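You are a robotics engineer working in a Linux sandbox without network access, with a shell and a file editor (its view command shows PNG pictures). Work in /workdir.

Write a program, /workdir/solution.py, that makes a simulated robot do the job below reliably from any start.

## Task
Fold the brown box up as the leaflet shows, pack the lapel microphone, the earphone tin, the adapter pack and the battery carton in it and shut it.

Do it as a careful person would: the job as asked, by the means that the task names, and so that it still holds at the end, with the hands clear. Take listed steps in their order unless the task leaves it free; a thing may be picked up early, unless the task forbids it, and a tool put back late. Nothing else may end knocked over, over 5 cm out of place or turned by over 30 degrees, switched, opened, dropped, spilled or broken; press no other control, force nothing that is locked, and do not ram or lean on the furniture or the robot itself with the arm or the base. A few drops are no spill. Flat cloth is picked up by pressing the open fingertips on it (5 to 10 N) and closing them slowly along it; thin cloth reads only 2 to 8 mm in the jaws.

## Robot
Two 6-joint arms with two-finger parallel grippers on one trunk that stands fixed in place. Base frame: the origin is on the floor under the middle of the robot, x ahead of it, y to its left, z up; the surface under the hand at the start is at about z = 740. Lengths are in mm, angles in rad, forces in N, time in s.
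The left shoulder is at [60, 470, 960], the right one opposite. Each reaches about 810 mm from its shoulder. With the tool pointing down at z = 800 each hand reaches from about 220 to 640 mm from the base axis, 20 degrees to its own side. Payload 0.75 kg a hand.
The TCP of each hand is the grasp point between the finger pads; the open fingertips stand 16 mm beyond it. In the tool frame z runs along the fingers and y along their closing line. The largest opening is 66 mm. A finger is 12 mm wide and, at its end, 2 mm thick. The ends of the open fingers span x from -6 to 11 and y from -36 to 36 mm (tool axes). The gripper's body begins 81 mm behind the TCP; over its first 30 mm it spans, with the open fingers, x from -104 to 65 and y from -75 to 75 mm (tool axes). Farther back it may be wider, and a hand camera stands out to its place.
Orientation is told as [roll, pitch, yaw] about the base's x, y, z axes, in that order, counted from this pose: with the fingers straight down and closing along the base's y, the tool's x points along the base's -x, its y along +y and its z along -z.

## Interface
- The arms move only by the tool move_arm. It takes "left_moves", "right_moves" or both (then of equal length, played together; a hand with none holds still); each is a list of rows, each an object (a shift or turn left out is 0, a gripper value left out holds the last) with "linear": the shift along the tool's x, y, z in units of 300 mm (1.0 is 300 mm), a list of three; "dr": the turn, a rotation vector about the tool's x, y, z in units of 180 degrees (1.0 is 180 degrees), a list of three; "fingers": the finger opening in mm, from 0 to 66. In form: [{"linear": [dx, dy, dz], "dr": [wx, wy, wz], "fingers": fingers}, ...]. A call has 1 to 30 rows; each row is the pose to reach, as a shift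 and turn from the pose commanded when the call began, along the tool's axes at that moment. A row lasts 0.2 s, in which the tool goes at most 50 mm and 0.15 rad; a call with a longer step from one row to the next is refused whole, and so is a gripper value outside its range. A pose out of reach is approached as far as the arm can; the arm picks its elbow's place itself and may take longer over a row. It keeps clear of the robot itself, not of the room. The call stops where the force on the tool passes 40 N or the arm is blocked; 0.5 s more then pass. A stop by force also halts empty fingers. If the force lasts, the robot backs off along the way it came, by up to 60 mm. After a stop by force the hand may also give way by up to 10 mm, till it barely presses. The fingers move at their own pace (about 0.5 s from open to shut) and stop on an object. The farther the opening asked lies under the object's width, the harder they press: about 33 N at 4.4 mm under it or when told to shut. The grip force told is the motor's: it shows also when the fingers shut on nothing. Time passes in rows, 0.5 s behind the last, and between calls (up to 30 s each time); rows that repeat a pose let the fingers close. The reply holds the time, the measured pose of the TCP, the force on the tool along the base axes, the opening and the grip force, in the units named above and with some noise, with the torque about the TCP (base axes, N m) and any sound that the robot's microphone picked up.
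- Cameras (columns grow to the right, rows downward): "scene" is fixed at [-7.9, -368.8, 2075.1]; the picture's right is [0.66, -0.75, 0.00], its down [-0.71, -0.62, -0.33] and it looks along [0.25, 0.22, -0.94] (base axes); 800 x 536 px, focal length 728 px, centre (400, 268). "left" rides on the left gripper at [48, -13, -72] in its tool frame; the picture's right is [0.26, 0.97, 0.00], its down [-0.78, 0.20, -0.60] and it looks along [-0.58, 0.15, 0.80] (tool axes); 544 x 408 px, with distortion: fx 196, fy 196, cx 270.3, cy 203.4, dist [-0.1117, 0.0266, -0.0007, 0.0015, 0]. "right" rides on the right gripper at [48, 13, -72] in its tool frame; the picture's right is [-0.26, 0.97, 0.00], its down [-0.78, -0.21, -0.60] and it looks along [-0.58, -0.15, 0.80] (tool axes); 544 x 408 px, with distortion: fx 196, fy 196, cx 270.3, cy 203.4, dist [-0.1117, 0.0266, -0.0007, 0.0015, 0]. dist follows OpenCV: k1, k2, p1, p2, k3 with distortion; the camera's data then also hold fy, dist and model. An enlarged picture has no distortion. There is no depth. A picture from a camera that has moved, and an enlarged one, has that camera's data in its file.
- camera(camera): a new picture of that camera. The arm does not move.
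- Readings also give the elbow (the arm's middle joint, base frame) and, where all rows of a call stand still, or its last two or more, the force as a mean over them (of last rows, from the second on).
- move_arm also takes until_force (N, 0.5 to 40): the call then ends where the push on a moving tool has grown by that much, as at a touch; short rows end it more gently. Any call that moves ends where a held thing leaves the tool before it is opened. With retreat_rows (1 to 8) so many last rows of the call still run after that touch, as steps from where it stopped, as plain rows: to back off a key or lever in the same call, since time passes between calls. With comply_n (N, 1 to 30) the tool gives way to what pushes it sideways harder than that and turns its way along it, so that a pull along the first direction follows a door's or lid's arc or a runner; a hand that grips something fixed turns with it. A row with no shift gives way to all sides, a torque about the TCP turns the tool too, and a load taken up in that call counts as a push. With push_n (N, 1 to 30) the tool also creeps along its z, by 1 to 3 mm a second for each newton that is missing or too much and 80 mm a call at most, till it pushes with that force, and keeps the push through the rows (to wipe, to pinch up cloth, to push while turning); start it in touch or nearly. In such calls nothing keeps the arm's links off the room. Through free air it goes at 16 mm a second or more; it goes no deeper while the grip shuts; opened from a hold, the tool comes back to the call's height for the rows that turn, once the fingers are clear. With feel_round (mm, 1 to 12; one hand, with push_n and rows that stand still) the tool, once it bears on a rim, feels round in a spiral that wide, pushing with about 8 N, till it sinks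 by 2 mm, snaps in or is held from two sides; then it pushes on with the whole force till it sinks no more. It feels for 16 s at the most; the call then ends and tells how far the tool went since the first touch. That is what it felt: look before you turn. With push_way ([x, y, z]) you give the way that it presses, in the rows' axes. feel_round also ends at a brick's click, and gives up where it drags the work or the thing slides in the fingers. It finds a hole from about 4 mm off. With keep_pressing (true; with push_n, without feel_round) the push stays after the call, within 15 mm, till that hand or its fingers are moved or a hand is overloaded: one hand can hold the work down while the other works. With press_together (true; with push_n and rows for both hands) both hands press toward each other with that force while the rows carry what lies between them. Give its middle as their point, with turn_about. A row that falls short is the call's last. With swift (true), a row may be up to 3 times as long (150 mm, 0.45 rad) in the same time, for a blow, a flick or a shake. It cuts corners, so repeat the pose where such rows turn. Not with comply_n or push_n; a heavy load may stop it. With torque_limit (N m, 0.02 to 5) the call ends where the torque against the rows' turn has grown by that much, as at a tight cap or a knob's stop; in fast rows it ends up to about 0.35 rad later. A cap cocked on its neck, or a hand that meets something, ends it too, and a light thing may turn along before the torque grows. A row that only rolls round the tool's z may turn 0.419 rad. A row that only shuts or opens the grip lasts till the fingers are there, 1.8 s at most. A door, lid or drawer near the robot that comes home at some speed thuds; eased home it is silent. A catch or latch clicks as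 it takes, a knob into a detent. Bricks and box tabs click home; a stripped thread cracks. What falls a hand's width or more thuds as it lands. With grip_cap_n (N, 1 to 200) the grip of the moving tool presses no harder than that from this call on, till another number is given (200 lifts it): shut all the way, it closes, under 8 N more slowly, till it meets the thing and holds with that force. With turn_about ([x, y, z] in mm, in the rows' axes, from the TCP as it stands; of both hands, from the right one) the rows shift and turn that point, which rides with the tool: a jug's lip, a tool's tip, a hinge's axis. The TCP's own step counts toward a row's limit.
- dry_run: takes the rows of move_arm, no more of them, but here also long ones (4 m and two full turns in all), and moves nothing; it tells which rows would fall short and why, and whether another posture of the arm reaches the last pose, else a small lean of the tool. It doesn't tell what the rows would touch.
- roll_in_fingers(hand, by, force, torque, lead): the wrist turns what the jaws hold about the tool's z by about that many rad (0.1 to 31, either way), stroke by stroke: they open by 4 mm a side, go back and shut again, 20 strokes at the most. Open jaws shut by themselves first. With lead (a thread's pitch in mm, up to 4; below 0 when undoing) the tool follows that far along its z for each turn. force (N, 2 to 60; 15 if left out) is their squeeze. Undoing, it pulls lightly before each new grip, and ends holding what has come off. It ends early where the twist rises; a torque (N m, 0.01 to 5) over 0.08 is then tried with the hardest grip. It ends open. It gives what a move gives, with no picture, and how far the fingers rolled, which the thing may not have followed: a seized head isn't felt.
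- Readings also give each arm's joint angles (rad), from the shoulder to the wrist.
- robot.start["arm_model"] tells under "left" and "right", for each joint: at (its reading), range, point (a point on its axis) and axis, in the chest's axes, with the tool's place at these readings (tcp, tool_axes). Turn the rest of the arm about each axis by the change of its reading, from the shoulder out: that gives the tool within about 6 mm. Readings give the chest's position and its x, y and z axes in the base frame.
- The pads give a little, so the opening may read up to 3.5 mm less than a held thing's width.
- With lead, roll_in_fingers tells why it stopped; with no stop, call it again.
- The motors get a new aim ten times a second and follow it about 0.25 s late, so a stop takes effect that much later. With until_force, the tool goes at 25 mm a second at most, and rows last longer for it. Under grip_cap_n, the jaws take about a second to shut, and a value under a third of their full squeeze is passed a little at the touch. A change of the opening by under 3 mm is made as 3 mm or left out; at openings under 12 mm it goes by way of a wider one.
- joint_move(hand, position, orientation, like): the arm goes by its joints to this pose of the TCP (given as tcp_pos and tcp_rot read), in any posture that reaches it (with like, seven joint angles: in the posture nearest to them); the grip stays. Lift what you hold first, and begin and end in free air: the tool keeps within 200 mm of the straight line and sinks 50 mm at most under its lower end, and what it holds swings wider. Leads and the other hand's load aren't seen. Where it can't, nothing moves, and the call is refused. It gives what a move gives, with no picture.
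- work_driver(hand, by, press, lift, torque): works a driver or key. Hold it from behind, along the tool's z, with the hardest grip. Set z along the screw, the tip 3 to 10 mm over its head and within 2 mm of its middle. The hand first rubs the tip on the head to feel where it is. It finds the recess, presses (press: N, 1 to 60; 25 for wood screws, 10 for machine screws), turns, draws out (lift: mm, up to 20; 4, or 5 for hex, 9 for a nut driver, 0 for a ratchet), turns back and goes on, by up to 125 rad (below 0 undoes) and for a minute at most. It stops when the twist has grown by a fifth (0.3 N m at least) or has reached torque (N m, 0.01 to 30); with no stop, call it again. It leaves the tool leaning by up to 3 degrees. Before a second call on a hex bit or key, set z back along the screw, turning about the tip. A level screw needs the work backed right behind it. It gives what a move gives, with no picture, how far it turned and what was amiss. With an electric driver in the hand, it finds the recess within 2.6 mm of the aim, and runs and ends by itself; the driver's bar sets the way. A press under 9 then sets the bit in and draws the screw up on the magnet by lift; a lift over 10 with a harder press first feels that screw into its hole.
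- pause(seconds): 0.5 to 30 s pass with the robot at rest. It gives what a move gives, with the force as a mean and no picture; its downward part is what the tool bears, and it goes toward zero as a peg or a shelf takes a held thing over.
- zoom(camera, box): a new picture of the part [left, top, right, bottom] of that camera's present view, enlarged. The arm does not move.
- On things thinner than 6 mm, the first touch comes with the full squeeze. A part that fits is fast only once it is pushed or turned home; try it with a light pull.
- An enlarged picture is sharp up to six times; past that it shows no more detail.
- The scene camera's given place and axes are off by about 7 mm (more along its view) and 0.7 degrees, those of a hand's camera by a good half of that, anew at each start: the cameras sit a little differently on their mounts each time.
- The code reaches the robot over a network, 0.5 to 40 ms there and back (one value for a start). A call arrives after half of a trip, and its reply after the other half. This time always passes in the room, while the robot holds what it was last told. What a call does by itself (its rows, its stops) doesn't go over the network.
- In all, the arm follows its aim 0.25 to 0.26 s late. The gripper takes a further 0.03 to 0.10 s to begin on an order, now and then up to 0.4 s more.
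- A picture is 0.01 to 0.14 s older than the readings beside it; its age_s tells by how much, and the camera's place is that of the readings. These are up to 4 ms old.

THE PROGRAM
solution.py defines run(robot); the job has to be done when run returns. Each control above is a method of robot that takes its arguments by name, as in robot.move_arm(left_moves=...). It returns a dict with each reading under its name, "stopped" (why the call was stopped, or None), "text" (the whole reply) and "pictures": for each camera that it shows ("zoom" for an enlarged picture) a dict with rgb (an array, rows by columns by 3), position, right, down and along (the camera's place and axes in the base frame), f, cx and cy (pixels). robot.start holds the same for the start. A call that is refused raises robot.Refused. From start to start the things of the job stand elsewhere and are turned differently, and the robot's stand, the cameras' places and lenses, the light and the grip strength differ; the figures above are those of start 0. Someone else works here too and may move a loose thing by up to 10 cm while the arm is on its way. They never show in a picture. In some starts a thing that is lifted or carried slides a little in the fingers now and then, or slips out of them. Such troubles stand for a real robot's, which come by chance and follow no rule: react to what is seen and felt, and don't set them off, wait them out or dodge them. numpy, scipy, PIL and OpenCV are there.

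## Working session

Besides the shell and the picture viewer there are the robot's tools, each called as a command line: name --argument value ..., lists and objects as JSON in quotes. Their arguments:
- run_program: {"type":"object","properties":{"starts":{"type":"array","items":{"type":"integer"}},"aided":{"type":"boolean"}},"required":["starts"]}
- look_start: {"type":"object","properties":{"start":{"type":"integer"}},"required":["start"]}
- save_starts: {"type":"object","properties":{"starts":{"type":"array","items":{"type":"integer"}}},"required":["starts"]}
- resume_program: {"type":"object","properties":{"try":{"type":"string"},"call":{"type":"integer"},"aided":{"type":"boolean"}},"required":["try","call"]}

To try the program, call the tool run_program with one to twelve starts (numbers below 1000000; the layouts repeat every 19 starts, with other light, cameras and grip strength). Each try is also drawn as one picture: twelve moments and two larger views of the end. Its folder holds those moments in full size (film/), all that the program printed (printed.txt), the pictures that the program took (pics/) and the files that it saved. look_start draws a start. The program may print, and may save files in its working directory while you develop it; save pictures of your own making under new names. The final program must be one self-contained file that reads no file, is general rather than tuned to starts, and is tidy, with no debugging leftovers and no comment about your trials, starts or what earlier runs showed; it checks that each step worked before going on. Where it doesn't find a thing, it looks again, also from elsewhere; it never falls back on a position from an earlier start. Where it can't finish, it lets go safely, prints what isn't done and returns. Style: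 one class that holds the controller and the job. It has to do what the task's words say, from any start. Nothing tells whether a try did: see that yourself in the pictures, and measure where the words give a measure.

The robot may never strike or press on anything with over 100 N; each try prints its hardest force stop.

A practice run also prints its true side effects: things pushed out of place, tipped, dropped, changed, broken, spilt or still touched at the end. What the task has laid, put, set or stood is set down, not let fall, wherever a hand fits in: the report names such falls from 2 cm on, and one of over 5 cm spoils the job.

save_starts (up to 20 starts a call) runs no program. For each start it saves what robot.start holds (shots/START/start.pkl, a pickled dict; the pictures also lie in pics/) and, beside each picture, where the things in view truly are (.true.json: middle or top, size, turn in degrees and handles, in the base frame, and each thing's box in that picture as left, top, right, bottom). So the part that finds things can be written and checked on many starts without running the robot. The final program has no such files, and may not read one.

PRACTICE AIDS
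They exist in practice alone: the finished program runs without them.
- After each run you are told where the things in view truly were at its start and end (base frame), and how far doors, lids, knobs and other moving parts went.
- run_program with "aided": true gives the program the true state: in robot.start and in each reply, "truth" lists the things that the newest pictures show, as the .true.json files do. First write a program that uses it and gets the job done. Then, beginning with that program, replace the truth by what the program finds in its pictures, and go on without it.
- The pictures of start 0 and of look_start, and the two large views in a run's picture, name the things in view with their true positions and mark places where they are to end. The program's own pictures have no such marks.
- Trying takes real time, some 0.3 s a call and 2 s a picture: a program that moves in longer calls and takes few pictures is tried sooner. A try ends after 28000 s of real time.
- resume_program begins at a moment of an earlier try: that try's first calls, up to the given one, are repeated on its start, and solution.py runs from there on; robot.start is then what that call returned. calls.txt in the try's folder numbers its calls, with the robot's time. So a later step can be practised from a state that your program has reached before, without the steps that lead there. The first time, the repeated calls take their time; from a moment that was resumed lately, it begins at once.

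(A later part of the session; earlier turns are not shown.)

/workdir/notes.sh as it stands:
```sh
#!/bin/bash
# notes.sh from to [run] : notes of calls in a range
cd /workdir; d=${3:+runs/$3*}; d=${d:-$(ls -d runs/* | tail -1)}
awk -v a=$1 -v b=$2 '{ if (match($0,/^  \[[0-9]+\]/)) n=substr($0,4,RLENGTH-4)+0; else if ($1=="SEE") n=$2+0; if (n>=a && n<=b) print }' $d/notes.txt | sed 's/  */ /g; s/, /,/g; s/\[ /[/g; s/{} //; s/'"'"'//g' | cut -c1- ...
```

```bash
cd /workdir && cat src/f_job.py src/dev.py
```

```text
    # -------- the steps

    def prise_front(self, squeeze):
        self.hold("left", -10, 48, 35, -82)
        held = self.prise("right", self.crease("wall top"), 52.8, squeeze + 2, upto=32, back=7, inward=0, clinch=24)
        self.angle["inner wall"] = 14.0 * held
        self.let_go("left")
        return held

    def prise_side(self, end, squeeze):
        panel = end + " side"
        self.hold("right", 0, -115, 35, 82)
        held = self.prise("left", self.crease(panel, 66 * ENDS[end]), width_of(panel), squeeze)
        self.angle[panel] = 15.0 * held
        self.let_go("right")
        return held

    def fold_side(self, end):
        s = ENDS[end]
        self.hold("right", 0, -48, 35, 82, force=16)
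        self.fold_over(end + " side", 66 * s, 157 + s, [(s, tilt, -s * skew) for tilt in (-24, -18, -12, -6, 0) for skew in (10, 20, 30, 40)])
        self.angle.update({f"{end} front ear": -38.0, f"{end} back ear": -38.0})
        self.let_go("right")

    def turn_ear_in(self, end, which):
        holder, s = ("left", 1) if which == "front" else ("right", -1)
        self.hold(holder, 0, 48 * s, 35, -82 * s)
        self.fold_ear(end, which)
        self.let_go(holder)

    def fold_front(self, move):
        self.hold("left", -10, 48, 35, -82, force=16)
        move()
        self.let_go("left")

    def prise_rim(self, panel, squeeze):
        along = {"near wing": -15, "far wing": 15, "flap": 0}[panel]
        self.hold("right", -20, -10, 32, 85, 180)
        held = self.prise("left", self.crease(panel, along), width_of(panel), squeeze, upto=38, back=15)
        self.angle[panel] = 15.0 * held
        self.let_go("right")
        return held

    def fold_rim(self, panel):
        spot, along, upto, skews = {"far wing": ((-15, 165), -22, 160, (-10, -20, -30, -40)),
                                    "near wing": ((0, 160), -55, 160, (10, 20, 30, 40)),
                                    "flap": ((0, 160), 0, 100, (0, 10, -10, 20, -20))}[panel]
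        self.hold("right", *spot, 35, 82, 180, force=18)
        ways = self.either_way("left", self.crease(panel, along), skews)
        self.fold_over(panel, along, upto, [(side, tilt, skew) for tilt in (-24, -18, -12) for side, skew in ways])
        self.let_go("right")

    def raise_lid(self):
        self.hold("right", -20, -10, 32, 85, 180, force=14)
        self.lift_lid(56)
        self.angle["back wall"] = 19.0
        self.let_go("right")

    def raise_back_wall(self):
        self.hold("right", -20, -10, 32, 85, 180, force=14)
        poses = self.push_lid(12)
        self.wait(4)
        self.glide(left=poses[:1:-1] + [shift([0, 60, 30]) @ poses[2]])
        self.angle["back wall"] = 37.0
        self.let_go("right")

    # -------- doing a step till it has worked

    def attempt(self, step, *outcomes):
        """One go at a step, with the box at its place, and a look at what came of it. Gives what the step gives."""
        if self.place is not None and self.astray(22, 6):
            self.bring_to(self.place)
        self.step_note(step)
        try:
            result = step()
        except Upset as why:
            print("  upset:", why)
            result = self.back_off()
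        self.see(*outcomes)
        return result

    def until(self, done, step, what, *outcomes, tries=4):
        for _ in range(tries):
            if done():
                return
            self.attempt(step, *outcomes)
        if not done():
            raise GiveUp(f"{what} didn't work")

    def astray(self, mm, degrees):
        return np.greater(apart(self.box, self.place), (mm, np.radians(degrees))).any()

    def bring_to(self, place):
        self.place = place
        for _ in range(5):
            if self.astray(12, 3.5):
                self.step_note(self.slide)
                try:
                    self.slide(place)
                except Upset as why:
                    print("  upset:", why)
                    self.back_off()
                self.see()
        if self.astray(22, 6):
            raise GiveUp("the box won't slide to where both hands reach it")

    def prise_up(self, panel, prise):
        """Raises a flat panel a little, squeezing harder whenever its edge has slipped out of the jaws."""
        for squeeze in (14, 16, 18):
            if self.angle[panel] > 20 or self.attempt(partial(prise, squeeze)):
                return

    def fold_up(self, panel, least, fold, prise):
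        """Folds a panel till it rests at an angle, prising it anew where the finger didn't get under it."""
        for _ in range(4):
            self.attempt(fold)
            if self.angle[panel] > least:
                return
            if self.angle[panel] < 25:
                prise()
        if self.angle[panel] < least - 6:
            raise GiveUp(f"the {panel} won't stay folded")

    def back_off(self):
        """Lets go of whatever the jaws have, lifts the hands, the holding one last, and parks them.
        A finger that is caught is drawn back along itself."""
        caught = []
        for hand in sorted(HANDS, key=lambda h: h == self.holder):
            if hand == self.holder:
                self.holder = None
            opening = self.reply[hand + "_gripper_width"]
            for opening, back in ((min(opening + 12, 66) * (opening > 1), 0), (opening, 50), (66, 50), (0, 50)):
                try:
                    self.send({hand: [self.wanted[hand]] * 3}, {hand: opening}, {hand: [0, 0, 0]})
                    out = self.target(hand) @ shift([0, 0, -back])
                    self.glide(speed=60, **{hand: [out, self.within_reach(hand, shift([0, 0, max(TABLE + 130 - out[2, 3], 0)]) @ out)]})
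                    self.park(hand)
                    self.grip(hand, 66)
                    break
                except (Upset, GiveUp):
                    continue
            else:
                caught.append(hand)
        if caught:
            raise GiveUp(f"the {caught[0]} hand is caught")

    # -------- the job

    def fold_tray(self):
        angle = self.angle
        prises = {end: partial(self.prise_up, end + " side", partial(self.prise_side, end)) for end in ENDS}
        for prise in prises.values():
            prise()
        for end, prise in prises.items():
            self.fold_up(end + " side", 87, partial(self.fold_side, end), prise)
        for which in ("front", "back"):
            for end in ENDS:
                ear = f"{end} {which} ear"
                self.until(lambda: angle[ear] > 75, partial(self.turn_ear_in, end, which), "folding the " + ear)
        prise = partial(self.prise_up, "inner wall", self.prise_front)
        prise()
        self.fold_up("front wall", 40, partial(self.fold_front, self.raise_front_wall), prise)
        self.until(lambda: angle["front wall"] > 82 and "click" in self.sounds, partial(self.fold_front, self.roll_front_wall),
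                   "locking the front wall", dict(zip(FRONT, (56, 55, 25))))
        angle.update(LOCKED)
        self.seen, self.locked = dict(angle), tuple(LOCKED)

    def fold_rims(self):
        prises = {panel: partial(self.prise_up, panel, partial(self.prise_rim, panel)) for panel in ("near wing", "far wing", "flap")}
        for prise in prises.values():
            prise()
        for panel, least in (("far wing", 87), ("near wing", 87), ("flap", 48)):
            self.fold_up(panel, least, partial(self.fold_rim, panel), prises[panel])

    def fold_back_wall(self):
        self.until(lambda: self.angle["back wall"] > 12, self.raise_lid, "lifting the lid")
        self.place = None
        self.until(lambda: self.angle["back wall"] > 30, self.raise_back_wall, "raising the back wall")

    def pack(self):
        def packed(name):
            self.find(name)
            return name in self.set_down and self.inside(name)

        for _ in range(2):
            for name in GOODS:
                self.until(partial(packed, name), partial(self.fetch, name), "packing the " + name, tries=5)

    def shut_lid(self):
        self.until(lambda: self.angle["lid"] > 85 and self.angle["back wall"] > 82, self.shut, "shutting the lid",
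                   {"back wall": 50.0, "lid": 44.0, "flap": 68.0})

    def places(self):
        """Where the box is to lie for folding its tray, for folding its lid and for packing."""
        edge, (foot, slope) = self.table_edge[0], self.leaflet
        x = max(min(430, foot + 160 * slope - 185), edge + 80)
        print("edge", edge, "foot", self.leaflet, "x", x)
        return shift([x, 90, TABLE]), shift([x, -55 - max(x - 430, 0), TABLE]), shift([max(x, edge + 105), -55, TABLE])

    def job(self):
        if not any(self.find_blank() and self.calibrate() for _ in range(3)):
            raise GiveUp("the flat blank can't be made out")
        self.see()
        for place, stage in zip(self.places(), (self.fold_tray, self.fold_rims, self.fold_back_wall)):
            self.bring_to(place)
            stage()
        self.pack()
        self.shut_lid()

import pickle, os
from PIL import Image
np.set_printoptions(precision=2, suppress=True, linewidth=220)
LOG=[]; OWNER=[]; KNOWN={}; SHOWN={}
class Counting:
    def __init__(s, robot, n=0): s._r=robot; s.n=n; s.start=robot.start; s.Refused=robot.Refused
    def __getattr__(s, name):
        f=getattr(s._r,name)
        def call(**kw):
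            s.n+=1; r=f(**kw); s.last=r; KNOWN.update(true_angles(r))
            for l in r.get('text','').split('\n'):
                if any(w in l.lower() for w in ('sound','click','thud','heard','crack')): print('SOUND',s.n,l,[k for k in r if 'sound' in k or 'hear' in k])
            if name=='move_arm' and OWNER: LOG.append((s.n,{h:OWNER[0].command[h].copy() for h in HANDS},{k:v for k,v in r.items() if k not in('text','pictures')}))
            return r
        return call
def save(b, tag, quiet=False):
    d={k:v for k,v in b.__dict__.items() if k!='robot'}; d['reply']={k:v for k,v in b.reply.items() if k!='pictures'}
    d['KNOWN']=dict(KNOWN); d.pop('note',None)
    pickle.dump((b.robot.n,d),open(f'state_{b.robot.n}.pkl','wb')); quiet or print('== saved',tag,'call',b.robot.n,'t',b.reply['t'])
def begin(robot, state=None):
    if state is None: OWNER.append(BoxPacker(Counting(robot))); return OWNER[0]
    n,d=pickle.load(open('/workdir/runs/'+state,'rb')); b=BoxPacker.__new__(BoxPacker); b.holder=b.frame=None; b.trim={h:np.zeros(3) for h in HANDS}; b.push={h:np.zeros(3) for h in HANDS}; b.angle={p:0.0 for p in PANELS if p!='floor'}; KNOWN.update(d.pop('KNOWN',{})); b.__dict__.update(d); b.robot=Counting(robot,n); OWNER.append(b); return b
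def angles(r):
    return {short(t['name']):t['now'] for t in r.get('truth',[]) if 'now' in t and abs(t['now'])>0.5}
def boxtruth(r):
    return [(t['centre'],t['yaw'],t['tilt']) for t in r.get('truth',[]) if t['name']=='brown box']
def show(b,h,tag=''):
    T=inv(b.box)@b.tip(h); W=inv(b.box)@b.target(h)
    print(tag,h[0],'tip',T[:3,3].round(1),'err',(T[:3,3]-W[:3,3]).round(1),'F',b.reply[h+'_wrist_force'],angles(b.robot.last),boxtruth(b.robot.last))
def hsnap(b,h,tag):
    pic,q=b.look(h); Image.fromarray(pic['rgb']).save(f's_{b.robot.n:03d}_{tag}.png'); print('  hsnap',b.robot.n,tag,angles(b.robot.last))

PIV={'left side':(-96.5,0),'left back ear':(-121.9,88.3),'back wall':(0,91.6),'left front ear':(-121.9,-88.3),'front wall':(0,-91.6),'left lid wing':(-92,227.3),'right lid wing':(92,227.3),'wall top':(0,-140.5),'lid':(0,140.5),'inner wall':(0,-147.4),'right side':(96.5,0),'right front ear':(121.9,-88.3),'right back ear':(121.9,88.3),'lid flap':(0,314)}
def true_box(r):
    T={t['name']:t for t in r['truth']}; A=[(0,0)]; Q=[T['brown box']['centre'][:2]]
    for k,v in PIV.items():
        t=T.get('brown box '+k)
        if t and abs(t['pivot'][2]-741.5)<1.6 and abs(np.hypot(*np.subtract(t['pivot'][:2],Q[0]))-np.hypot(*v))<2: A.append(v); Q.append(t['pivot'][:2])
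    A=np.array(A,float); Q=np.array(Q,float); a=A-A.mean(0); q=Q-Q.mean(0)
    th=np.arctan2((a[:,0]*q[:,1]-a[:,1]*q[:,0]).sum(),(a*q).sum()) if len(A)>2 else np.radians(T['brown box']['yaw'])
    return pose(rz(th),np.r_[Q.mean(0)-rz(th)[:2,:2]@A.mean(0),TABLE])

def short(n): return n[10:].replace('left','near').replace('right','far').replace('lid wing','wing').replace('lid flap','flap')
def live(b): return bool(getattr(b.robot,'last',{}).get('truth')) and any(t['name']=='brown box' for t in b.robot.last['truth'])
def true_angles(r): return {short(t['name']):t['now'] for t in r.get('truth',[]) if 'now' in t and t['name'].startswith('brown box')}
def note(b,h,tag,frame=None):
    if mocked(b): return
    B=b.C@true_box(b.robot.last) if live(b) and hasattr(b,'C') else b.box
    F=B if frame is None else B@inv(b.box)@frame; w=b.reply[h+'_gripper_width']; T=inv(F)@b.tip(h); e=(inv(F)@b.tip(h)-inv(F)@b.target(h))[:3,3]
    D=inv(b.box)@B; a={k:v for k,v in KNOWN.items() if abs(v-SHOWN.get(k,b.angle[k]))>0.9}; SHOWN.update(a); tilt=[t['tilt'] for t in b.robot.last.get('truth',[]) if t['name']=='brown box']
    tips=sorted([carry(T,[0,s*w/2,0]).round().astype(int).tolist() for s in ((1,-1) if w>4 else (0,))])
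    nprint(f"  [{b.robot.n}] {h[0]} {tag}",*tips,'e',e.round().astype(int),'w%.0f g%.0f'%(w,b.reply[h+'_grip_force']),a,'box',D[:2,3].round().astype(int),round(np.degrees(yaw_of(D)),1),*([f'tilt {tilt[0]}'] if tilt and tilt[0] else []),*[l for l in b.reply['text'].split('\n') if 'sound' in l.lower() or 'click' in l.lower()])
BoxPacker.sounds=''; BoxPacker.carrying=False; BoxPacker.note=note; BoxPacker.frame=None
import builtins, sys
if os.getcwd()!='/workdir':
    _out=open('out.txt','w')
    _notes=open('notes.txt','w')
    def nprint(*a,**k): builtins.print(*a,**k,file=_notes,flush=True)
    def print(*a,**k): builtins.print(*a,**k,file=_out,flush=True); nprint(*a,**k)
else: nprint=print
def stop_note(b):
    r=b.reply; why=r['stopped'] or [l for l in r['text'].split('\n') if 'reach' in l]
    if 'left the tool' in str(why): nprint('  slip',b.robot.n); return
    print('STOP',b.robot.n,str(why)[:170],*[(h,np.degrees(b.read_joints(h)).round().astype(int).tolist(),r[h+'_wrist_force'],carry(inv(b.box),b.tip(h)[:3,3]).round().tolist()) for h in HANDS])
BoxPacker.stop_note=stop_note

def mocked(b): return isinstance(b.robot._r,tuple(globals().get('MOCKS',())))
def step_note(b,step):
    f=getattr(step,'func',step); b.tag='_'.join([f.__name__]+[getattr(a,'__name__',str(a)).replace(' ','_') for a in getattr(step,'args',())])
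    save(b,'',quiet=True); print('STEP',b.tag,b.robot.n)
def see_note(b,pic,camera,guesses,wrong,box,angle):
    d=dict(pic=pic,camera=camera,before=b.box.copy(),guesses=guesses,box=box,angle=angle,joints={h:b.read_joints(h)+b.zero[h] for h in HANDS},lines=(b.table_edge,b.leaflet),locked=b.locked); err=''
    if 'truth' in b.robot.start:
        r=b.robot.last if live(b) else b.robot.camera(camera='scene')
        if live(b):
            B=true_box(r)
            if not hasattr(b,'C'): b.C=box@inv(B)
            D=inv(b.C@B)@box; d['true']=(b.C@B,dict(KNOWN))
            err={k:round(v) for k,v in KNOWN.items() if abs(v-angle[k])>4}
            if apart(D,np.eye(4))[0]>2.5: err['xy']=D[:2,3].round().tolist()
    n=f'{b.robot.n:03d}_{b.tag}'; pickle.dump(d,open(f'w_{n}.pkl','wb')); Image.fromarray(pic['rgb']).save(f's_{n}.png')
    print('SEE',b.robot.n,b.tag,box[:2,3].round(),round(np.degrees(yaw_of(box)),1),{k:round(float(v),1) for k,v in angle.items() if abs(v)>0.6},'|',f'misfit {wrong:.2f}' if wrong>0.015 else '',f'TRUE {err}' if err else '')
def check_note(b,pic,box):
    d,a=apart(box,b.box)
    if d>5 or a>0.04: print('  check',b.robot.n,round(d),round(np.degrees(a),1)); Image.fromarray(pic['rgb']).save(f's_{b.robot.n:03d}_check.png')
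def find_note(b,name,pic,camera,found):
    T=[t for t in b.robot.last.get('truth',[]) if t['name']==name]
    pickle.dump(dict(pic=pic,camera=camera,name=name,truth=T,C=getattr(b,'C',None),box=b.box),open(f'f_{b.robot.n:03d}.pkl','wb')); Image.fromarray(pic['rgb']).save(f's_{b.robot.n:03d}_find.png')
    print('  find',b.robot.n,name,'hand' if 'dist' in pic else 'scene',*([round(found[0],2),(inv(b.box)@found[1])[:2,3].round(),round(np.degrees(yaw_of(inv(b.box)@found[1])))] if found else [None]),*[('TRUE',carry(inv(b.box)@b.C,t['centre']).round().tolist(),t['tilt']) for t in T if t['tilt']>2 or not found or np.linalg.norm(carry(b.C,t['centre'])-found[1][:3,3])>5])
BoxPacker.tag='flat'
for f in (step_note,see_note,check_note,find_note): setattr(BoxPacker,f.__name__,f)
```

```bash
cd /workdir && cat src/a_geom.py
```

```text
import re
from collections import namedtuple
from functools import cache, partial

import cv2
import numpy as np
from scipy.interpolate import interp1d
from scipy.ndimage import gaussian_filter, map_coordinates
from scipy.optimize import least_squares
from scipy.spatial.transform import Rotation

# ---------------------------------------------------------------- rigid motions

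DOWN = np.diag([-1.0, 1.0, -1.0])


def rx(a):
    c, s = np.cos(a), np.sin(a)
    return np.array([[1, 0, 0], [0, c, -s], [0, s, c]])


def ry(a):
    c, s = np.cos(a), np.sin(a)
    return np.array([[c, 0, s], [0, 1, 0], [-s, 0, c]])


def rz(a):
    c, s = np.cos(a), np.sin(a)
    return np.array([[c, -s, 0], [s, c, 0], [0, 0, 1]])


def rotvec(R):
    return Rotation.from_matrix(R).as_rotvec()


def rotmat(w):
    return cv2.Rodrigues(np.asarray(w, float))[0]


def pose(R, p):
    T = np.eye(4)
    T[:3, :3] = R
    T[:3, 3] = p
    return T


def shift(p):
    return pose(np.eye(3), p)


def inv(T):
    return pose(T[:3, :3].T, -T[:3, :3].T @ T[:3, 3])


def carry(T, points):
    return np.asarray(points, float) @ T[:3, :3].T + T[:3, 3]


def unit(v):
    v = np.asarray(v, float)
    return v / np.linalg.norm(v)


def blend(A, B, f):
    turn = rotvec(A[:3, :3].T @ B[:3, :3])
    return pose(A[:3, :3] @ rotmat(f * turn), A[:3, 3] + f * (B[:3, 3] - A[:3, 3]))


def apart(A, B):
    """Distance in mm and angle in rad between two poses."""
    return np.linalg.norm(A[:3, 3] - B[:3, 3]), np.linalg.norm(rotvec(A[:3, :3].T @ B[:3, :3]))


def nudged(T, x):
    """T shifted by x[:3] and turned by x[3:], a turn counting as mm at a lever of 200 mm."""
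    return pose(rotmat(x[3:6] / 200) @ T[:3, :3], T[:3, 3] + x[:3])


def spread(values, along):
    """Values in between those of a list, at fractional indices."""
    return interp1d(np.arange(len(values)), np.asarray(values, float), axis=0)(along)


def yaw_of(T):
    return np.arctan2(T[1, 0], T[0, 0])


# ---------------------------------------------------------------- the arms

HANDS = ("left", "right")
MIRROR = {"left": -1.0, "right": 1.0}
SHOULDER = {"left": np.array([60.0, 470.0, 960.0]), "right": np.array([60.0, -470.0, 960.0])}
UPPER_ARM, FOREARM, WRIST_TO_TCP = np.array([60.0, 0.0, 300.0]), 300.0, 199.7
JOINT_LOW = np.array([-3.05, -1.81, 0.04, -3.05, -1.83, -3.05])
JOINT_HIGH = np.array([3.05, 1.22, 3.10, 3.05, 2.19, 3.05])
TIP = shift([2.5, 0.0, 16.0])          # the middle between the fingertips, from the TCP
HALF_TIP = 5.7                         # half a fingertip's width
FINGER_RAKE = 6.0                      # degrees that a finger's inner face leans back
FINGER = np.array([[x * (HALF_TIP + 0.3 * s), y, -s] for s in np.arange(0, 60, 0.5)      # its edges, from its tip
                   for x in (-1, 1) for y in (0.105 * s, 2 + 0.443 * s)])
HAND = np.array([[x, s * y, z] for s in (-1, 1) for x, y, z in      # corners of the rail and the cameras, from the fingertips
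                 [(-25, 76, -90), (20, 76, -90), (-25, 76, -115), (20, 76, -115), (-107, 25, -119), (-107, 25, -144),
                  (-65, 25, -162), (63, 25, -84), (63, 25, -109)]])
STAND = (180.0, 835.0)                 # x and z of the front top edge of the robot's own stand


def links(hand, q):
    """Pose of the TCP, and a point on each joint's axis with that axis."""
    s, shoulder = MIRROR[hand], SHOULDER[hand]
    R1 = rz(s * q[0])
    elbow = shoulder + R1 @ ry(q[1]) @ UPPER_ARM
    R3 = R1 @ ry(q[1] + q[2])
    wrist = elbow + FOREARM * R3[:, 2]
    R4 = R3 @ rz(s * q[3])
    R6 = R4 @ ry(q[4]) @ rz(s * q[5])
    points = np.array([shoulder, shoulder, elbow, wrist, wrist, wrist])
    axes = np.array([[0, 0, s], R1[:, 1], R1[:, 1], s * R3[:, 2], R4[:, 1], s * R6[:, 2]])
    return pose(R6, wrist + WRIST_TO_TCP * R6[:, 2]), points, axes


def forward(hand, q):
    return links(hand, q)[0]


def inverse(hand, T):
    """Joint angles for a pose of the TCP (elbow up, wrist unflipped), or None out of reach."""
    s = MIRROR[hand]
    w = T[:3, 3] - WRIST_TO_TCP * T[:3, 2] - SHOULDER[hand]
    upper, crook = np.linalg.norm(UPPER_ARM), np.arctan2(UPPER_ARM[0], UPPER_ARM[2])
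    c = (w @ w - upper ** 2 - FOREARM ** 2) / (2 * upper * FOREARM)
    if abs(c) > 1:
        return None
    bend, q1 = np.arccos(c), np.arctan2(w[1], w[0])
    lean = np.arctan2(np.hypot(w[0], w[1]), w[2]) - np.arctan2(FOREARM * np.sin(bend), upper + FOREARM * c)
    M = (rz(q1) @ ry(lean + bend)).T @ T[:3, :3]
    return np.array([s * q1, lean - crook, bend + crook, s * np.arctan2(M[1, 2], M[0, 2]),
                     np.arccos(np.clip(M[2, 2], -1, 1)), s * np.arctan2(M[2, 1], -M[2, 0])])


def jacobian(hand, q):
    """How the fingertips' middle shifts (mm) with each joint (rad)."""
    T, points, axes = links(hand, q)
    return np.cross(axes, (T @ TIP)[:3, 3] - points).T


def lag(hand, q, way):
    """By how much the joints stay behind their aim, from friction (`way` says where each last
    turned, from -1 to 1) and from the arm's weight."""
    reach = np.linalg.norm((links(hand, q)[1][3] - SHOULDER[hand])[:2]) / 500
    friction = np.array([0.12, 0.2 + 0.66 * reach, 0.4, 0.15, 0.18, 0.17])
    return np.radians(way * friction - [0, 1.05 * reach - 0.55, 0, -0.35 * MIRROR[hand], 0.2, 0])


def ease(hand, tip):
    """How far a pose of the fingertips lies inside the arm's comfortable range; below 0 outside."""
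    q = inverse(hand, tip @ inv(TIP))
    if q is None:
        return -30.0 - np.linalg.norm(carry(tip, [0, 0, -WRIST_TO_TCP - TIP[2, 3]]) - SHOULDER[hand]) / 100
    return np.degrees(min((q - JOINT_LOW).min() - 0.12, (JOINT_HIGH - q).min() - 0.12, q[2] - 0.75, q[4] - 0.26))


def arm_shapes(hand, q):
    """Convex shapes, as lists of points, that hold the upper arm, the forearm and the hand."""
    T, (shoulder, _, elbow, wrist, *_), _ = links(hand, q)
    cube = 45 * (np.indices((2, 2, 2)).reshape(3, -1).T * 2 - 1)
    gripper = carry(T @ TIP, np.r_[1.1 * HAND, cube / [3, 1, 9]])
    return [np.r_[shoulder + 1.5 * cube, elbow + cube], np.r_[elbow + cube, wrist + cube], np.r_[wrist + cube, gripper]]


def aim(lean, heading, roll):
    """Tool axes: the fingers point `lean` degrees off straight down, toward `heading` (degrees
    from +x); with roll 0 they close along y and with roll 90 along x, before the lean."""
    h = np.radians(heading)
    return rotmat(np.radians(lean) * np.array([np.sin(h), -np.cos(h), 0])) @ rz(np.radians(roll)) @ DOWN


def hold(lean_x, lean_y, roll):
    """Tool axes: upright and rolled, then with the fingers leant toward +x and +y (degrees)."""
    z = unit([np.tan(np.radians(lean_x)), np.tan(np.radians(lean_y)), -1])
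    level = rz(np.radians(roll))[:, 0]
    y = unit(np.cross(level, z))
    return np.column_stack([np.cross(y, z), y, z])
```

```bash
cd /workdir && ./notes.sh 380 470 057_start108
```

```text
SEE 383 fold_front_roll_front_wall [419. 85.] 2.6 {front wall: 51.1,wall top: 56.4,inner wall: 50.8,near side: 89.4,near front ear: 84.8,near back ear: 88.5,far side: 89.4,far front ear: 86.2,far back ear: 88.5} | 
STEP fold_front_roll_front_wall 383
 easiest left (35,np.int64(-82)) 10.5
 easiest right (-1,10) 4.4
 [391] r before [8,-1,62] [48,-2,31] e [-1 1 3] w50 g0 {near front ear: 87.2,front wall: 52.1,wall top: 57.1,inner wall: 52.9,far front ear: 87.2} box [1 -1] 0.4
 [392] r f0 [1. 1. -2.] [-3,-1,60] [36,-2,29] e [0 0 1] w50 g0 box [1 -1] 0.4
 [393] r f1 [1. 1. -2.] [-27,5,38] [6,4,25] e [1 1 1] w35 g1 {near side: 91.1,near front ear: 89.3,front wall: 80.7,wall top: 63.1,far side: 91.6,inner wall: 63.5,far front ear: 89.3} box [1 -1] 0.4
 [394] r f2 [1. 1. -3.] [-27,6,30] [3,5,25] e [0 2 1] w30 g1 {front wall: 85.3,wall top: 71.6,inner wall: 66.6} box [1 -1] 0.4
 [395] r f3 [-0. 1. -3.] [-27,6,29] [3,5,25] e [1 2 1] w30 g1 box [1 -1] 0.4
 [396] r f4 [-1. 1. -3.] [-23,6,25] [2,6,23] e [1 2 1] w25 g3 {front wall: 87.1,wall top: 76.2,inner wall: 73.3} box [1 -1] 0.4
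 slip 397
 [398] r f5 [-1. 1. -4.] [-16,6,23] [1,6,23] e [1 2 2] w17 g6 {front wall: 90.3,wall top: 82.7,inner wall: 80.6} box [1 -1] 0.4
 [400] r f0 [1. 1. 1.] [-26,5,12] [1,5,12] e [2 2 6] w27 g3 {inner wall: 73.3} box [1 -1] 0.4
 slip 401
 [402] r f0 [3. 6. -5.] [-17,7,9] [1,6,9] e [3 4 4] w18 g14 {front wall: 89.1,wall top: 79.8,inner wall: 87.0} box [2 -1] 0.4
 [403] r f1 [4. 8. -7.] [-17,7,9] [1,6,9] e [0 4 3] w18 g11 box [2 -1] 0.4
 [404] r f2 [3. 7. -8.] [-14,7,9] [1,6,9] e [-2 4 3] w14 g16 {wall top: 72.9,inner wall: 99.1} box [2 -1] 0.4
 [405] r shut [-13,7,9] [1,6,9] e [-1 4 3] w14 g14 {wall top: 71.8,inner wall: 101.2} box [2 -1] 0.4
 [406] r up 4 [-12,7,9] [1,6,9] e [-1 4 0] w13 g13 {inner wall: 102.4} box [2 -1] 0.4
 [407] r up 8 [-12,7,10] [1,6,9] e [0 3 -4] w13 g13 box [2 -2] 0.1
 [408] r up 11 [-12,7,9] [1,7,9] e [1 1 -7] w13 g13 {wall top: 70.8} box [0 -3] -0.4
 [409] r down 0 [-10,7,9] [0,7,9] e [1 1 5] w10 g20 {front wall: 90.3,wall top: 69.0,inner wall: 108.0} box [0 -3] -0.4
 [410] r down 6 [-10,7,8] [1,7,9] e [2 1 4] w11 g20 box [0 -3] -0.4
 [411] r down 12 [-10,7,6] [4,7,9] e [3 2 4] w14 g20 {near front ear: 90.9,inner wall: 108.9,far front ear: 90.9} box [0 -2] -0.1
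 [412] r held [-8,7,6] [5,7,9] e [3 3 4] w13 g20 {near front ear: 90.0,wall top: 70.2,far front ear: 90.0} box [2 -2] -0.1
 [413] r open [-28,10,3] [19,10,12] e [1 6 4] w48 g0 box [2 -2] -0.1
SEE 419 fold_front_roll_front_wall [420. 84.] 2.4 {front wall: 88.0,wall top: 78.6,inner wall: 100.0,near side: 90.6,near front ear: 84.8,near back ear: 88.5,far side: 90.8,far front ear: 86.2,far back ear: 88.5} | TRUE 
STEP fold_front_roll_front_wall 419
 easiest left (35,np.int64(-82)) 10.7
 easiest right (-1,10) 16.4
 [427] r before [6,5,34] [13,5,33] e [0 3 14] w7 g0 {near front ear: 103.0,wall top: 56.4,inner wall: 64.0,far front ear: 103.5} box [3 1] 0.5
STOP 428 stopped in row 2 (right hand): the force on the tool passed its limit at 41 N (the readings are from after the stop); the commanded pose is now the measured one (left,[34,35,109,67,26,-109],[-2.2,2.4,4.3],[-3.0,
 upset: stopped in row 2 (right hand): the force on the tool passed its limit at 41 N (the readings are from after the stop); the commanded pose is now the measured one
SEE 437 fold_front_roll_front_wall [426. 89.] 2.8 {front wall: 50.8,wall top: 53.5,inner wall: 58.0,near side: 89.6,near front ear: 84.8,near back ear: 88.7,far side: 90.8,far front ear: 86.2,far back ear: 88.9} | 
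STEP fold_front_roll_front_wall 437
 easiest left (35,np.int64(-82)) 11.1
 easiest right (-1,10) 5.0
 [445] r before [7,-3,60] [45,-3,29] e [-2 -1 3] w50 g0 {near front ear: 87.8,front wall: 52.1,wall top: 53.5,inner wall: 60.9,far front ear: 88.1} box [1 -1] 0.2
 [446] r f0 [1. 1. -2.] [-3,-1,57] [36,-2,26] e [0 0 0] w50 g0 box [2 -1] 0.3
 [447] r f1 [1. 1. -3.] [-28,4,43] [3,4,32] e [-2 1 8] w33 g5 {near side: 92.1,near front ear: 107.6,front wall: 86.4,wall top: 49.5,inner wall: 67.3,far front ear: 89.5} box [2 -1] 0.3
 [448] r f2 [3. 3. -8.] [-29,5,40] [0,5,35] e [-4 2 13] w30 g12 {front wall: 91.1,wall top: 31.9,inner wall: 88.6,far front ear: 104.9} box [2 -1] 0.3
 [449] r f3 [3. 4. -10.] [-29,5,40] [0,5,36] e [-4 2 13] w30 g12 {wall top: 34.7,inner wall: 86.2} box [2 -1] 0.3
 [450] r f4 [3. 4. -10.] [-30,5,39] [0,5,37] e [-3 1 14] w30 g16 {wall top: 37.0,inner wall: 84.3} box [2 -1] 0.3
 [451] r f5 [3. 4. -10.] [-29,6,39] [0,5,39] e [-6 2 18] w29 g20 {near front ear: 106.3} box [2 -1] 0.3
STOP 453 stopped in row 3 (right hand): the force on the tool passed its limit at 44 N (the readings are from after the stop); the commanded pose is now the measured one (left,[35,36,109,67,26,-109],[-0.9,1.1,2.9],[-10.0
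 upset: stopped in row 3 (right hand): the force on the tool passed its limit at 44 N (the readings are from after the stop); the commanded pose is now the measured one
SEE 462 fold_front_roll_front_wall [428. 88.] 2.8 {front wall: 51.6,wall top: 54.7,inner wall: 63.0,near side: 91.0,near front ear: 84.8,near back ear: 88.7,far side: 91.2,far front ear: 86.2,far back ear: 88.1} | 
GIVEUP locking the front wall didnt work 462
```

```bash
cd /workdir && sed -n 1,75p src/b_blank.py; ls runs | tail -10; ls runs/057_start108*/ | head -80
```

```text
# ---------------------------------------------------------------- the blank
# Box frame: origin on the table under the middle of the floor panel, x across the blank and away
# from the robot, y along it toward the lid, z up.

TABLE = 740.0
CARD = 2.8
HALF_OUTLINE = [(76, 355.5), (87.7, 314.8), (93, 314.8), (93, 308), (133.3, 292.2), (133.3, 192.4),
                (122.5, 171.6), (109, 155.3), (99.5, 149.5), (93, 147.6), (93, 141.7), (97, 141.7), (97, 89),
                (100, 89), (100, 145.2), (134.4, 145.2), (143.8, 126), (143.8, 88.8), (145.6, 88.8),
                (145.6, -88.6), (143.8, -88.6), (143.8, -127.2), (134, -147.2), (100, -147.2), (100, -141),
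                (94.2, -141), (90.8, -193.3), (70, -193.3), (69, -196.3), (37.5, -196.3), (36.5, -193.3)]
OUTLINE = np.array(HALF_OUTLINE + [(-x, y) for x, y in HALF_OUTLINE[::-1]])


def mirrored(half):
    return half + [(-x, y) for x, y in half[::-1]]


# Each panel: the panel it hangs on, a point of its crease, the way from there to its free edge
# (degrees from +x) and its corners, all as they lie in the flat blank.
PANELS = {
    "floor": (None, (0, 0), 0, mirrored([(96.5, 91.6), (96.5, -91.6)])),
    "front wall": ("floor", (0, -91.6), -90, mirrored([(98, -91.6), (98, -140.5)])),
    "wall top": ("front wall", (0, -140.5), -90, mirrored([(94.2, -140.5), (94, -147.4)])),
    "inner wall": ("wall top", (0, -147.4), -90, mirrored([(94, -147.4), (90.8, -193.3)])),
    "back wall": ("floor", (0, 91.6), 90, mirrored([(97, 140.5), (97, 91.6)])),
    "lid": ("back wall", (0, 140.5), 90, mirrored([(92.5, 314), (92.5, 140.5)])),
    "flap": ("lid", (0, 314), 90, mirrored([(76, 355.5), (88, 314)])),
}
ENDS = {"near": -1, "far": 1}
for end, s in ENDS.items():
    for name, parent, crease, way, corners in [
            ("side", "floor", (96.5, 0), 90 - 90 * s, [(145.6, 88.6), (145.6, -88.6), (96.5, -88.6), (96.5, 88.6)]),
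            ("front ear", end + " side", (122, -88.3), -90, [(143.8, -88.3), (143.8, -127.2), (134, -147.2), (100, -147.2), (100, -88.3)]),
            ("back ear", end + " side", (122, 88.3), 90, [(134.4, 145.2), (143.8, 126), (143.8, 88.3), (100, 88.3), (100, 145.2)]),
            ("wing", "lid", (92, 227), 90 - 90 * s, [(133.3, 292.2), (133.3, 192.4), (122.5, 171.6), (109, 155.3), (99.5, 149.5), (92, 147.6), (92, 308.4)])]:
        PANELS[f"{end} {name}"] = (parent, (s * crease[0], crease[1]), way, [(s * x, y) for x, y in corners[::s]])


@cache
def crease_of(panel):
    """A crease's frame in the flat blank: x toward the free edge, y along the crease, z up."""
    _, point, way, _ = PANELS[panel]
    return pose(rz(np.radians(way)), [*point, CARD / 2])


def width_of(panel):
    """From a panel's crease to its free edge."""
    return carry(inv(crease_of(panel)), [(x, y, 0) for x, y in PANELS[panel][3]])[:, 0].max()


def folded(angles):
    """For each panel, the motion from the flat blank to where these fold angles (degrees) put it."""
    motions = {"floor": np.eye(4)}
    for panel, (parent, *_) in PANELS.items():
        if parent:
            crease = crease_of(panel)
            motions[panel] = motions[parent] @ crease @ pose(ry(-np.radians(angles[panel])), 0) @ inv(crease)
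    return motions


def outline_samples(step=5.0):
    """Points along the flat blank's rim (box frame) with their outward normals."""
    points, normals = [], []
    for a, b in zip(OUTLINE, np.roll(OUTLINE, -1, 0)):
        length = np.linalg.norm(b - a)
        in_slit = a[0] == b[0] and 96 < abs(a[0]) < 101
        if length > 10 and not in_slit:
            t = (b - a) / length
            for f in np.linspace(3, length - 3, max(int(length / step), 2)):
                points.append([*(a + t * f), 0.0])
                normals.append([-t[1], t[0], 0.0])
    return np.array(points), np.array(normals)


056_start107
056_start9
057_start104
057_start105
057_start108
057_start109
057_start110
057_start111
057_start112
057_start113
calls.txt
film
film.png
notes.txt
out.txt
pics
printed.txt
s_037_flat.png
s_051_slide.png
s_075_prise_side_near_14.png
s_102_prise_side_far_14.png
s_136_fold_side_near.png
s_170_fold_side_far.png
s_196_turn_ear_in_near_front.png
s_222_turn_ear_in_far_front.png
s_248_turn_ear_in_near_back.png
s_274_turn_ear_in_far_back.png
s_302_prise_front_14.png
s_344_fold_front_raise_front_wall.png
s_383_fold_front_roll_front_wall.png
s_419_fold_front_roll_front_wall.png
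s_437_fold_front_roll_front_wall.png
s_462_fold_front_roll_front_wall.png
solution.py
state_102.pkl
state_136.pkl
state_170.pkl
state_196.pkl
state_222.pkl
state_248.pkl
state_274.pkl
state_302.pkl
state_344.pkl
state_37.pkl
state_383.pkl
state_419.pkl
state_437.pkl
state_51.pkl
state_75.pkl
w_037_flat.pkl
w_051_slide.pkl
w_075_prise_side_near_14.pkl
w_102_prise_side_far_14.pkl
w_136_fold_side_near.pkl
w_170_fold_side_far.pkl
w_196_turn_ear_in_near_front.pkl
w_222_turn_ear_in_far_front.pkl
w_248_turn_ear_in_near_back.pkl
w_274_turn_ear_in_far_back.pkl
w_302_prise_front_14.pkl
w_344_fold_front_raise_front_wall.pkl
w_383_fold_front_roll_front_wall.pkl
w_419_fold_front_roll_front_wall.pkl
w_437_fold_front_roll_front_wall.pkl
w_462_fold_front_roll_front_wall.pkl
```

```bash
cd /workdir && ./notes.sh 302 382 057_start108
```

```text
SEE 302 prise_front_14 [421. 89.] 4.1 {inner wall: -1.6,near side: 88.5,near front ear: 84.8,near back ear: 88.1,far side: 88.6,far front ear: 86.2,far back ear: 88.1} | TRUE {inner wall: 9}
STEP fold_front_raise_front_wall 302
 easiest left (35,np.int64(-82)) 9.6
 easiest right (-1,-40,0) 20.2
 [312] r table [64,-1,39] [114,-1,-2] e [1 0 -7] w64 g0 box [0 0] 0.2
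 [316] r beside [64,-1,41] [114,-2,-1] e [2 -1 -1] w66 g0 box [0 0] 0.2
 [317] r f0 [1. 1. -0.] [53,0,44] [103,0,2] e [-2 1 3] w66 g0 box [0 0] 0.2
 [318] r f1 [0. 0. -1.] [50,0,42] [100,-1,0] e [2 0 0] w66 g0 box [0 0] 0.2
 [319] r f2 [1. 2. -2.] [48,1,44] [99,0,3] e [2 2 -2] w66 g0 {front wall: 1.3,inner wall: 10.2} box [0 -1] 0.3
 [320] r f3 [0. 2. -1.] [40,0,51] [91,0,9] e [2 1 -1] w66 g1 {front wall: 4.6,wall top: 2.9,inner wall: 12.7} box [0 -1] 0.3
 [321] r f0 [-0. 2. -0.] [37,0,62] [88,0,20] e [-1 1 0] w66 g0 {front wall: 8.9,wall top: 5.0,inner wall: 14.8} box [0 -1] 0.3
 [322] r f1 [-1. 1. 1.] [27,0,81] [77,-1,40] e [1 1 0] w66 g0 {front wall: 17.4,wall top: 9.1,inner wall: 19.3} box [0 -1] 0.3
 [323] r f2 [-1. 2. 0.] [4,2,102] [55,1,60] e [1 2 1] w66 g1 {front wall: 37.9} box [0 -1] 0.3
 [324] r f3 [-1. 3. -0.] [-25,1,115] [26,1,73] e [1 2 2] w66 g0 {near side: 89.1,near front ear: 87.6,front wall: 63.0,wall top: 8.2,inner wall: 18.0} box [0 -1] 0.2
 [325] r f4 [-1. 3. -1.] [-59,-5,115] [-9,-6,73] e [-3 -5 0] w66 g1 {near front ear: 90.1,front wall: 90.5,wall top: 7.1,inner wall: 15.6,far front ear: 90.1} box [0 -1] 0.2
 [326] r f0 [0. 4. -2.] [-66,-5,112] [-16,-6,70] e [-1 -4 0] w66 g0 {wall top: 17.5,inner wall: 23.2} box [1 -1] 0.4
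 [327] r insist [2. 5. -3.] [-67,-5,112] [-16,-6,70] e [-2 -4 0] w66 g0 {wall top: 18.8} box [1 -1] 0.4
 [328] r insist [4. 6. -3.] [-68,-5,111] [-17,-6,69] e [-3 -4 -1] w66 g1 {wall top: 21.8} box [1 -1] 0.4
 [329] r insist [4. 5. -3.] [-68,-3,112] [-17,-4,70] e [-3 -3 0] w66 g0 box [1 -1] 0.4
 [330] r f0 [4. 3. -2.] [-71,-1,109] [-21,-3,67] e [-1 -1 3] w66 g0 {wall top: 31.1} box [1 -1] 0.4
 [331] r f0 [5. 4. -3.] [-74,0,104] [-24,-1,62] e [-3 1 5] w65 g0 {wall top: 44.0} box [1 -1] 0.4
 [332] r insist [5. 3. -5.] [-75,0,102] [-25,-1,61] e [-3 1 3] w65 g0 {wall top: 47.4} box [1 -1] 0.4
 [333] r insist [3. 0. -5.] [-75,0,102] [-25,-1,60] e [-3 1 3] w65 g0 box [1 -1] 0.4
 [334] r insist [1. -3. -5.] [-74,0,101] [-24,-1,59] e [-2 1 2] w64 g0 {front wall: 89.1,wall top: 51.2} box [1 -1] 0.4
 [335] r f0 [-0. -6. -4.] [-67,0,90] [-17,-1,49] e [4 1 -2] w64 g0 {near front ear: 88.7,front wall: 77.6,wall top: 84.5,far front ear: 88.7} box [1 -1] 0.4
 [336] r insist [1. -3. -4.] [-66,0,89] [-17,-1,49] e [4 1 -2] w64 g0 box [1 -1] 0.4
 [337] r insist [2. -0. -5.] [-67,0,90] [-17,-1,49] e [3 1 -2] w65 g0 {wall top: 86.1,inner wall: 22.0} box [1 -1] 0.4
 [338] r held [-67,0,89] [-17,-1,48] e [3 1 -3] w65 g0 {wall top: 88.1,far side: 89.9} box [1 -1] 0.4
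 [339] r back [-1,-2,116] [50,-3,74] e [0 -1 -1] w66 g0 {near front ear: 87.2,front wall: 51.5,wall top: 50.7,inner wall: 11.4,far front ear: 87.2} box [1 -1] 0.4
SEE 344 fold_front_raise_front_wall [422. 88.] 4.1 {front wall: 51.5,wall top: 47.8,inner wall: 15.5,near side: 89.0,near front ear: 84.8,near back ear: 88.1,far side: 89.4,far front ear: 86.2,far back ear: 88.1} | TRUE 
STEP fold_front_roll_front_wall 344
 easiest left (35,np.int64(-82)) 9.6
 easiest right (-1,10) 6.3
 [352] r before [33,0,75] [72,0,45] e [3 1 -1] w50 g0 box [1 0] 0.1
 [353] r f0 [-0. 1. 0.] [18,0,75] [58,0,45] e [0 1 -1] w50 g0 box [1 0] 0.1
 [354] r f1 [-1. 0. 1.] [0,1,75] [39,1,44] e [1 2 0] w50 g0 {front wall: 63.3,wall top: 55.8} box [1 0] 0.1
 [355] r f2 [-2. -1. 2.] [-19,1,68] [20,0,37] e [0 1 1] w50 g0 {near front ear: 88.7,front wall: 74.3,wall top: 64.9,inner wall: 12.8,far front ear: 88.7} box [1 0] 0.1
 [356] r f3 [-3. -1. 2.] [-33,1,56] [4,1,29] e [-3 -4 0] w46 g0 {front wall: 85.2,wall top: 73.9,inner wall: 14.7} box [1 0] 0.1
 [357] r f4 [-2. -1. 1.] [-34,3,41] [3,3,28] e [-2 -2 2] w39 g1 {near front ear: 90.0,front wall: 90.5,wall top: 90.2,inner wall: 17.4,far front ear: 90.0} box [1 0] 0.1
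 slip 358
 [359] r f5 [-1. -1. 1.] [-30,4,34] [1,4,28] e [-2 -1 3] w32 g4 {near side: 90.0,wall top: 97.9,inner wall: 24.7} box [1 0] 0.1
 slip 360
 [361] r f6 [-1. -1. -1.] [-23,4,29] [1,4,28] e [-1 0 5] w24 g4 {inner wall: 42.0} box [1 0] 0.2
 slip 362
 [363] r f7 [1. 0. -4.] [-17,4,27] [1,4,28] e [-1 0 7] w18 g20 {inner wall: 58.6} box [2 0] 0.2
 [365] r f0 [-0. 0. -0.] [-27,7,13] [1,7,12] e [0 3 7] w28 g3 {inner wall: 55.3} box [2 0] 0.2
 [366] r f0 [1. 2. -4.] [-23,7,12] [1,7,12] e [-2 4 6] w24 g12 {wall top: 96.8,inner wall: 60.6} box [2 0] 0.2
 [367] r f1 [0. 2. -7.] [-21,7,13] [1,7,12] e [-4 3 7] w22 g17 {front wall: 88.7,wall top: 95.4,inner wall: 64.3} box [2 0] 0.2
 [368] r f2 [-1. 1. -9.] [-21,7,13] [1,7,12] e [-6 3 6] w22 g15 {wall top: 93.7,inner wall: 66.6} box [1 -1] 0.1
 [369] r shut [-21,7,13] [1,7,12] e [-6 3 6] w22 g19 {wall top: 92.5,inner wall: 68.4} box [1 -1] 0.1
 [370] r up 4 [-20,7,13] [1,7,12] e [-4 0 3] w21 g19 box [0 -3] -0.7
 [371] r up 8 [-20,7,13] [1,6,12] e [-4 -1 -1] w21 g18 {wall top: 91.0,inner wall: 70.5} box [-1 -3] -0.5
 [372] r up 11 [-19,7,13] [1,7,12] e [-3 -2 -4] w20 g16 {wall top: 87.4,inner wall: 76.0} box [-2 -3] -0.8
 [373] r down 0 [-19,7,12] [1,7,12] e [-3 -1 8] w20 g19 {inner wall: 76.9} box [-2 -3] -0.8
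 [374] r down 6 [-20,7,10] [1,7,12] e [-3 -1 7] w21 g20 {front wall: 90.5,wall top: 81.1,inner wall: 82.7} box [-2 -3] -0.8
 [375] r down 12 [-20,8,8] [3,7,12] e [-2 -1 6] w24 g20 {near front ear: 92.3,inner wall: 83.9,far front ear: 92.3} box [-2 -3] -0.8
 [376] r held [-17,8,8] [3,7,11] e [-1 0 6] w20 g20 {wall top: 72.8,inner wall: 96.4} box [-1 -3] -0.8
 [377] r open [-26,8,2] [20,9,13] e [3 1 4] w47 g0 {near front ear: 89.5,front wall: 88.0,wall top: 74.7,inner wall: 84.1,far front ear: 89.5} box [-1 -3] -0.7
```

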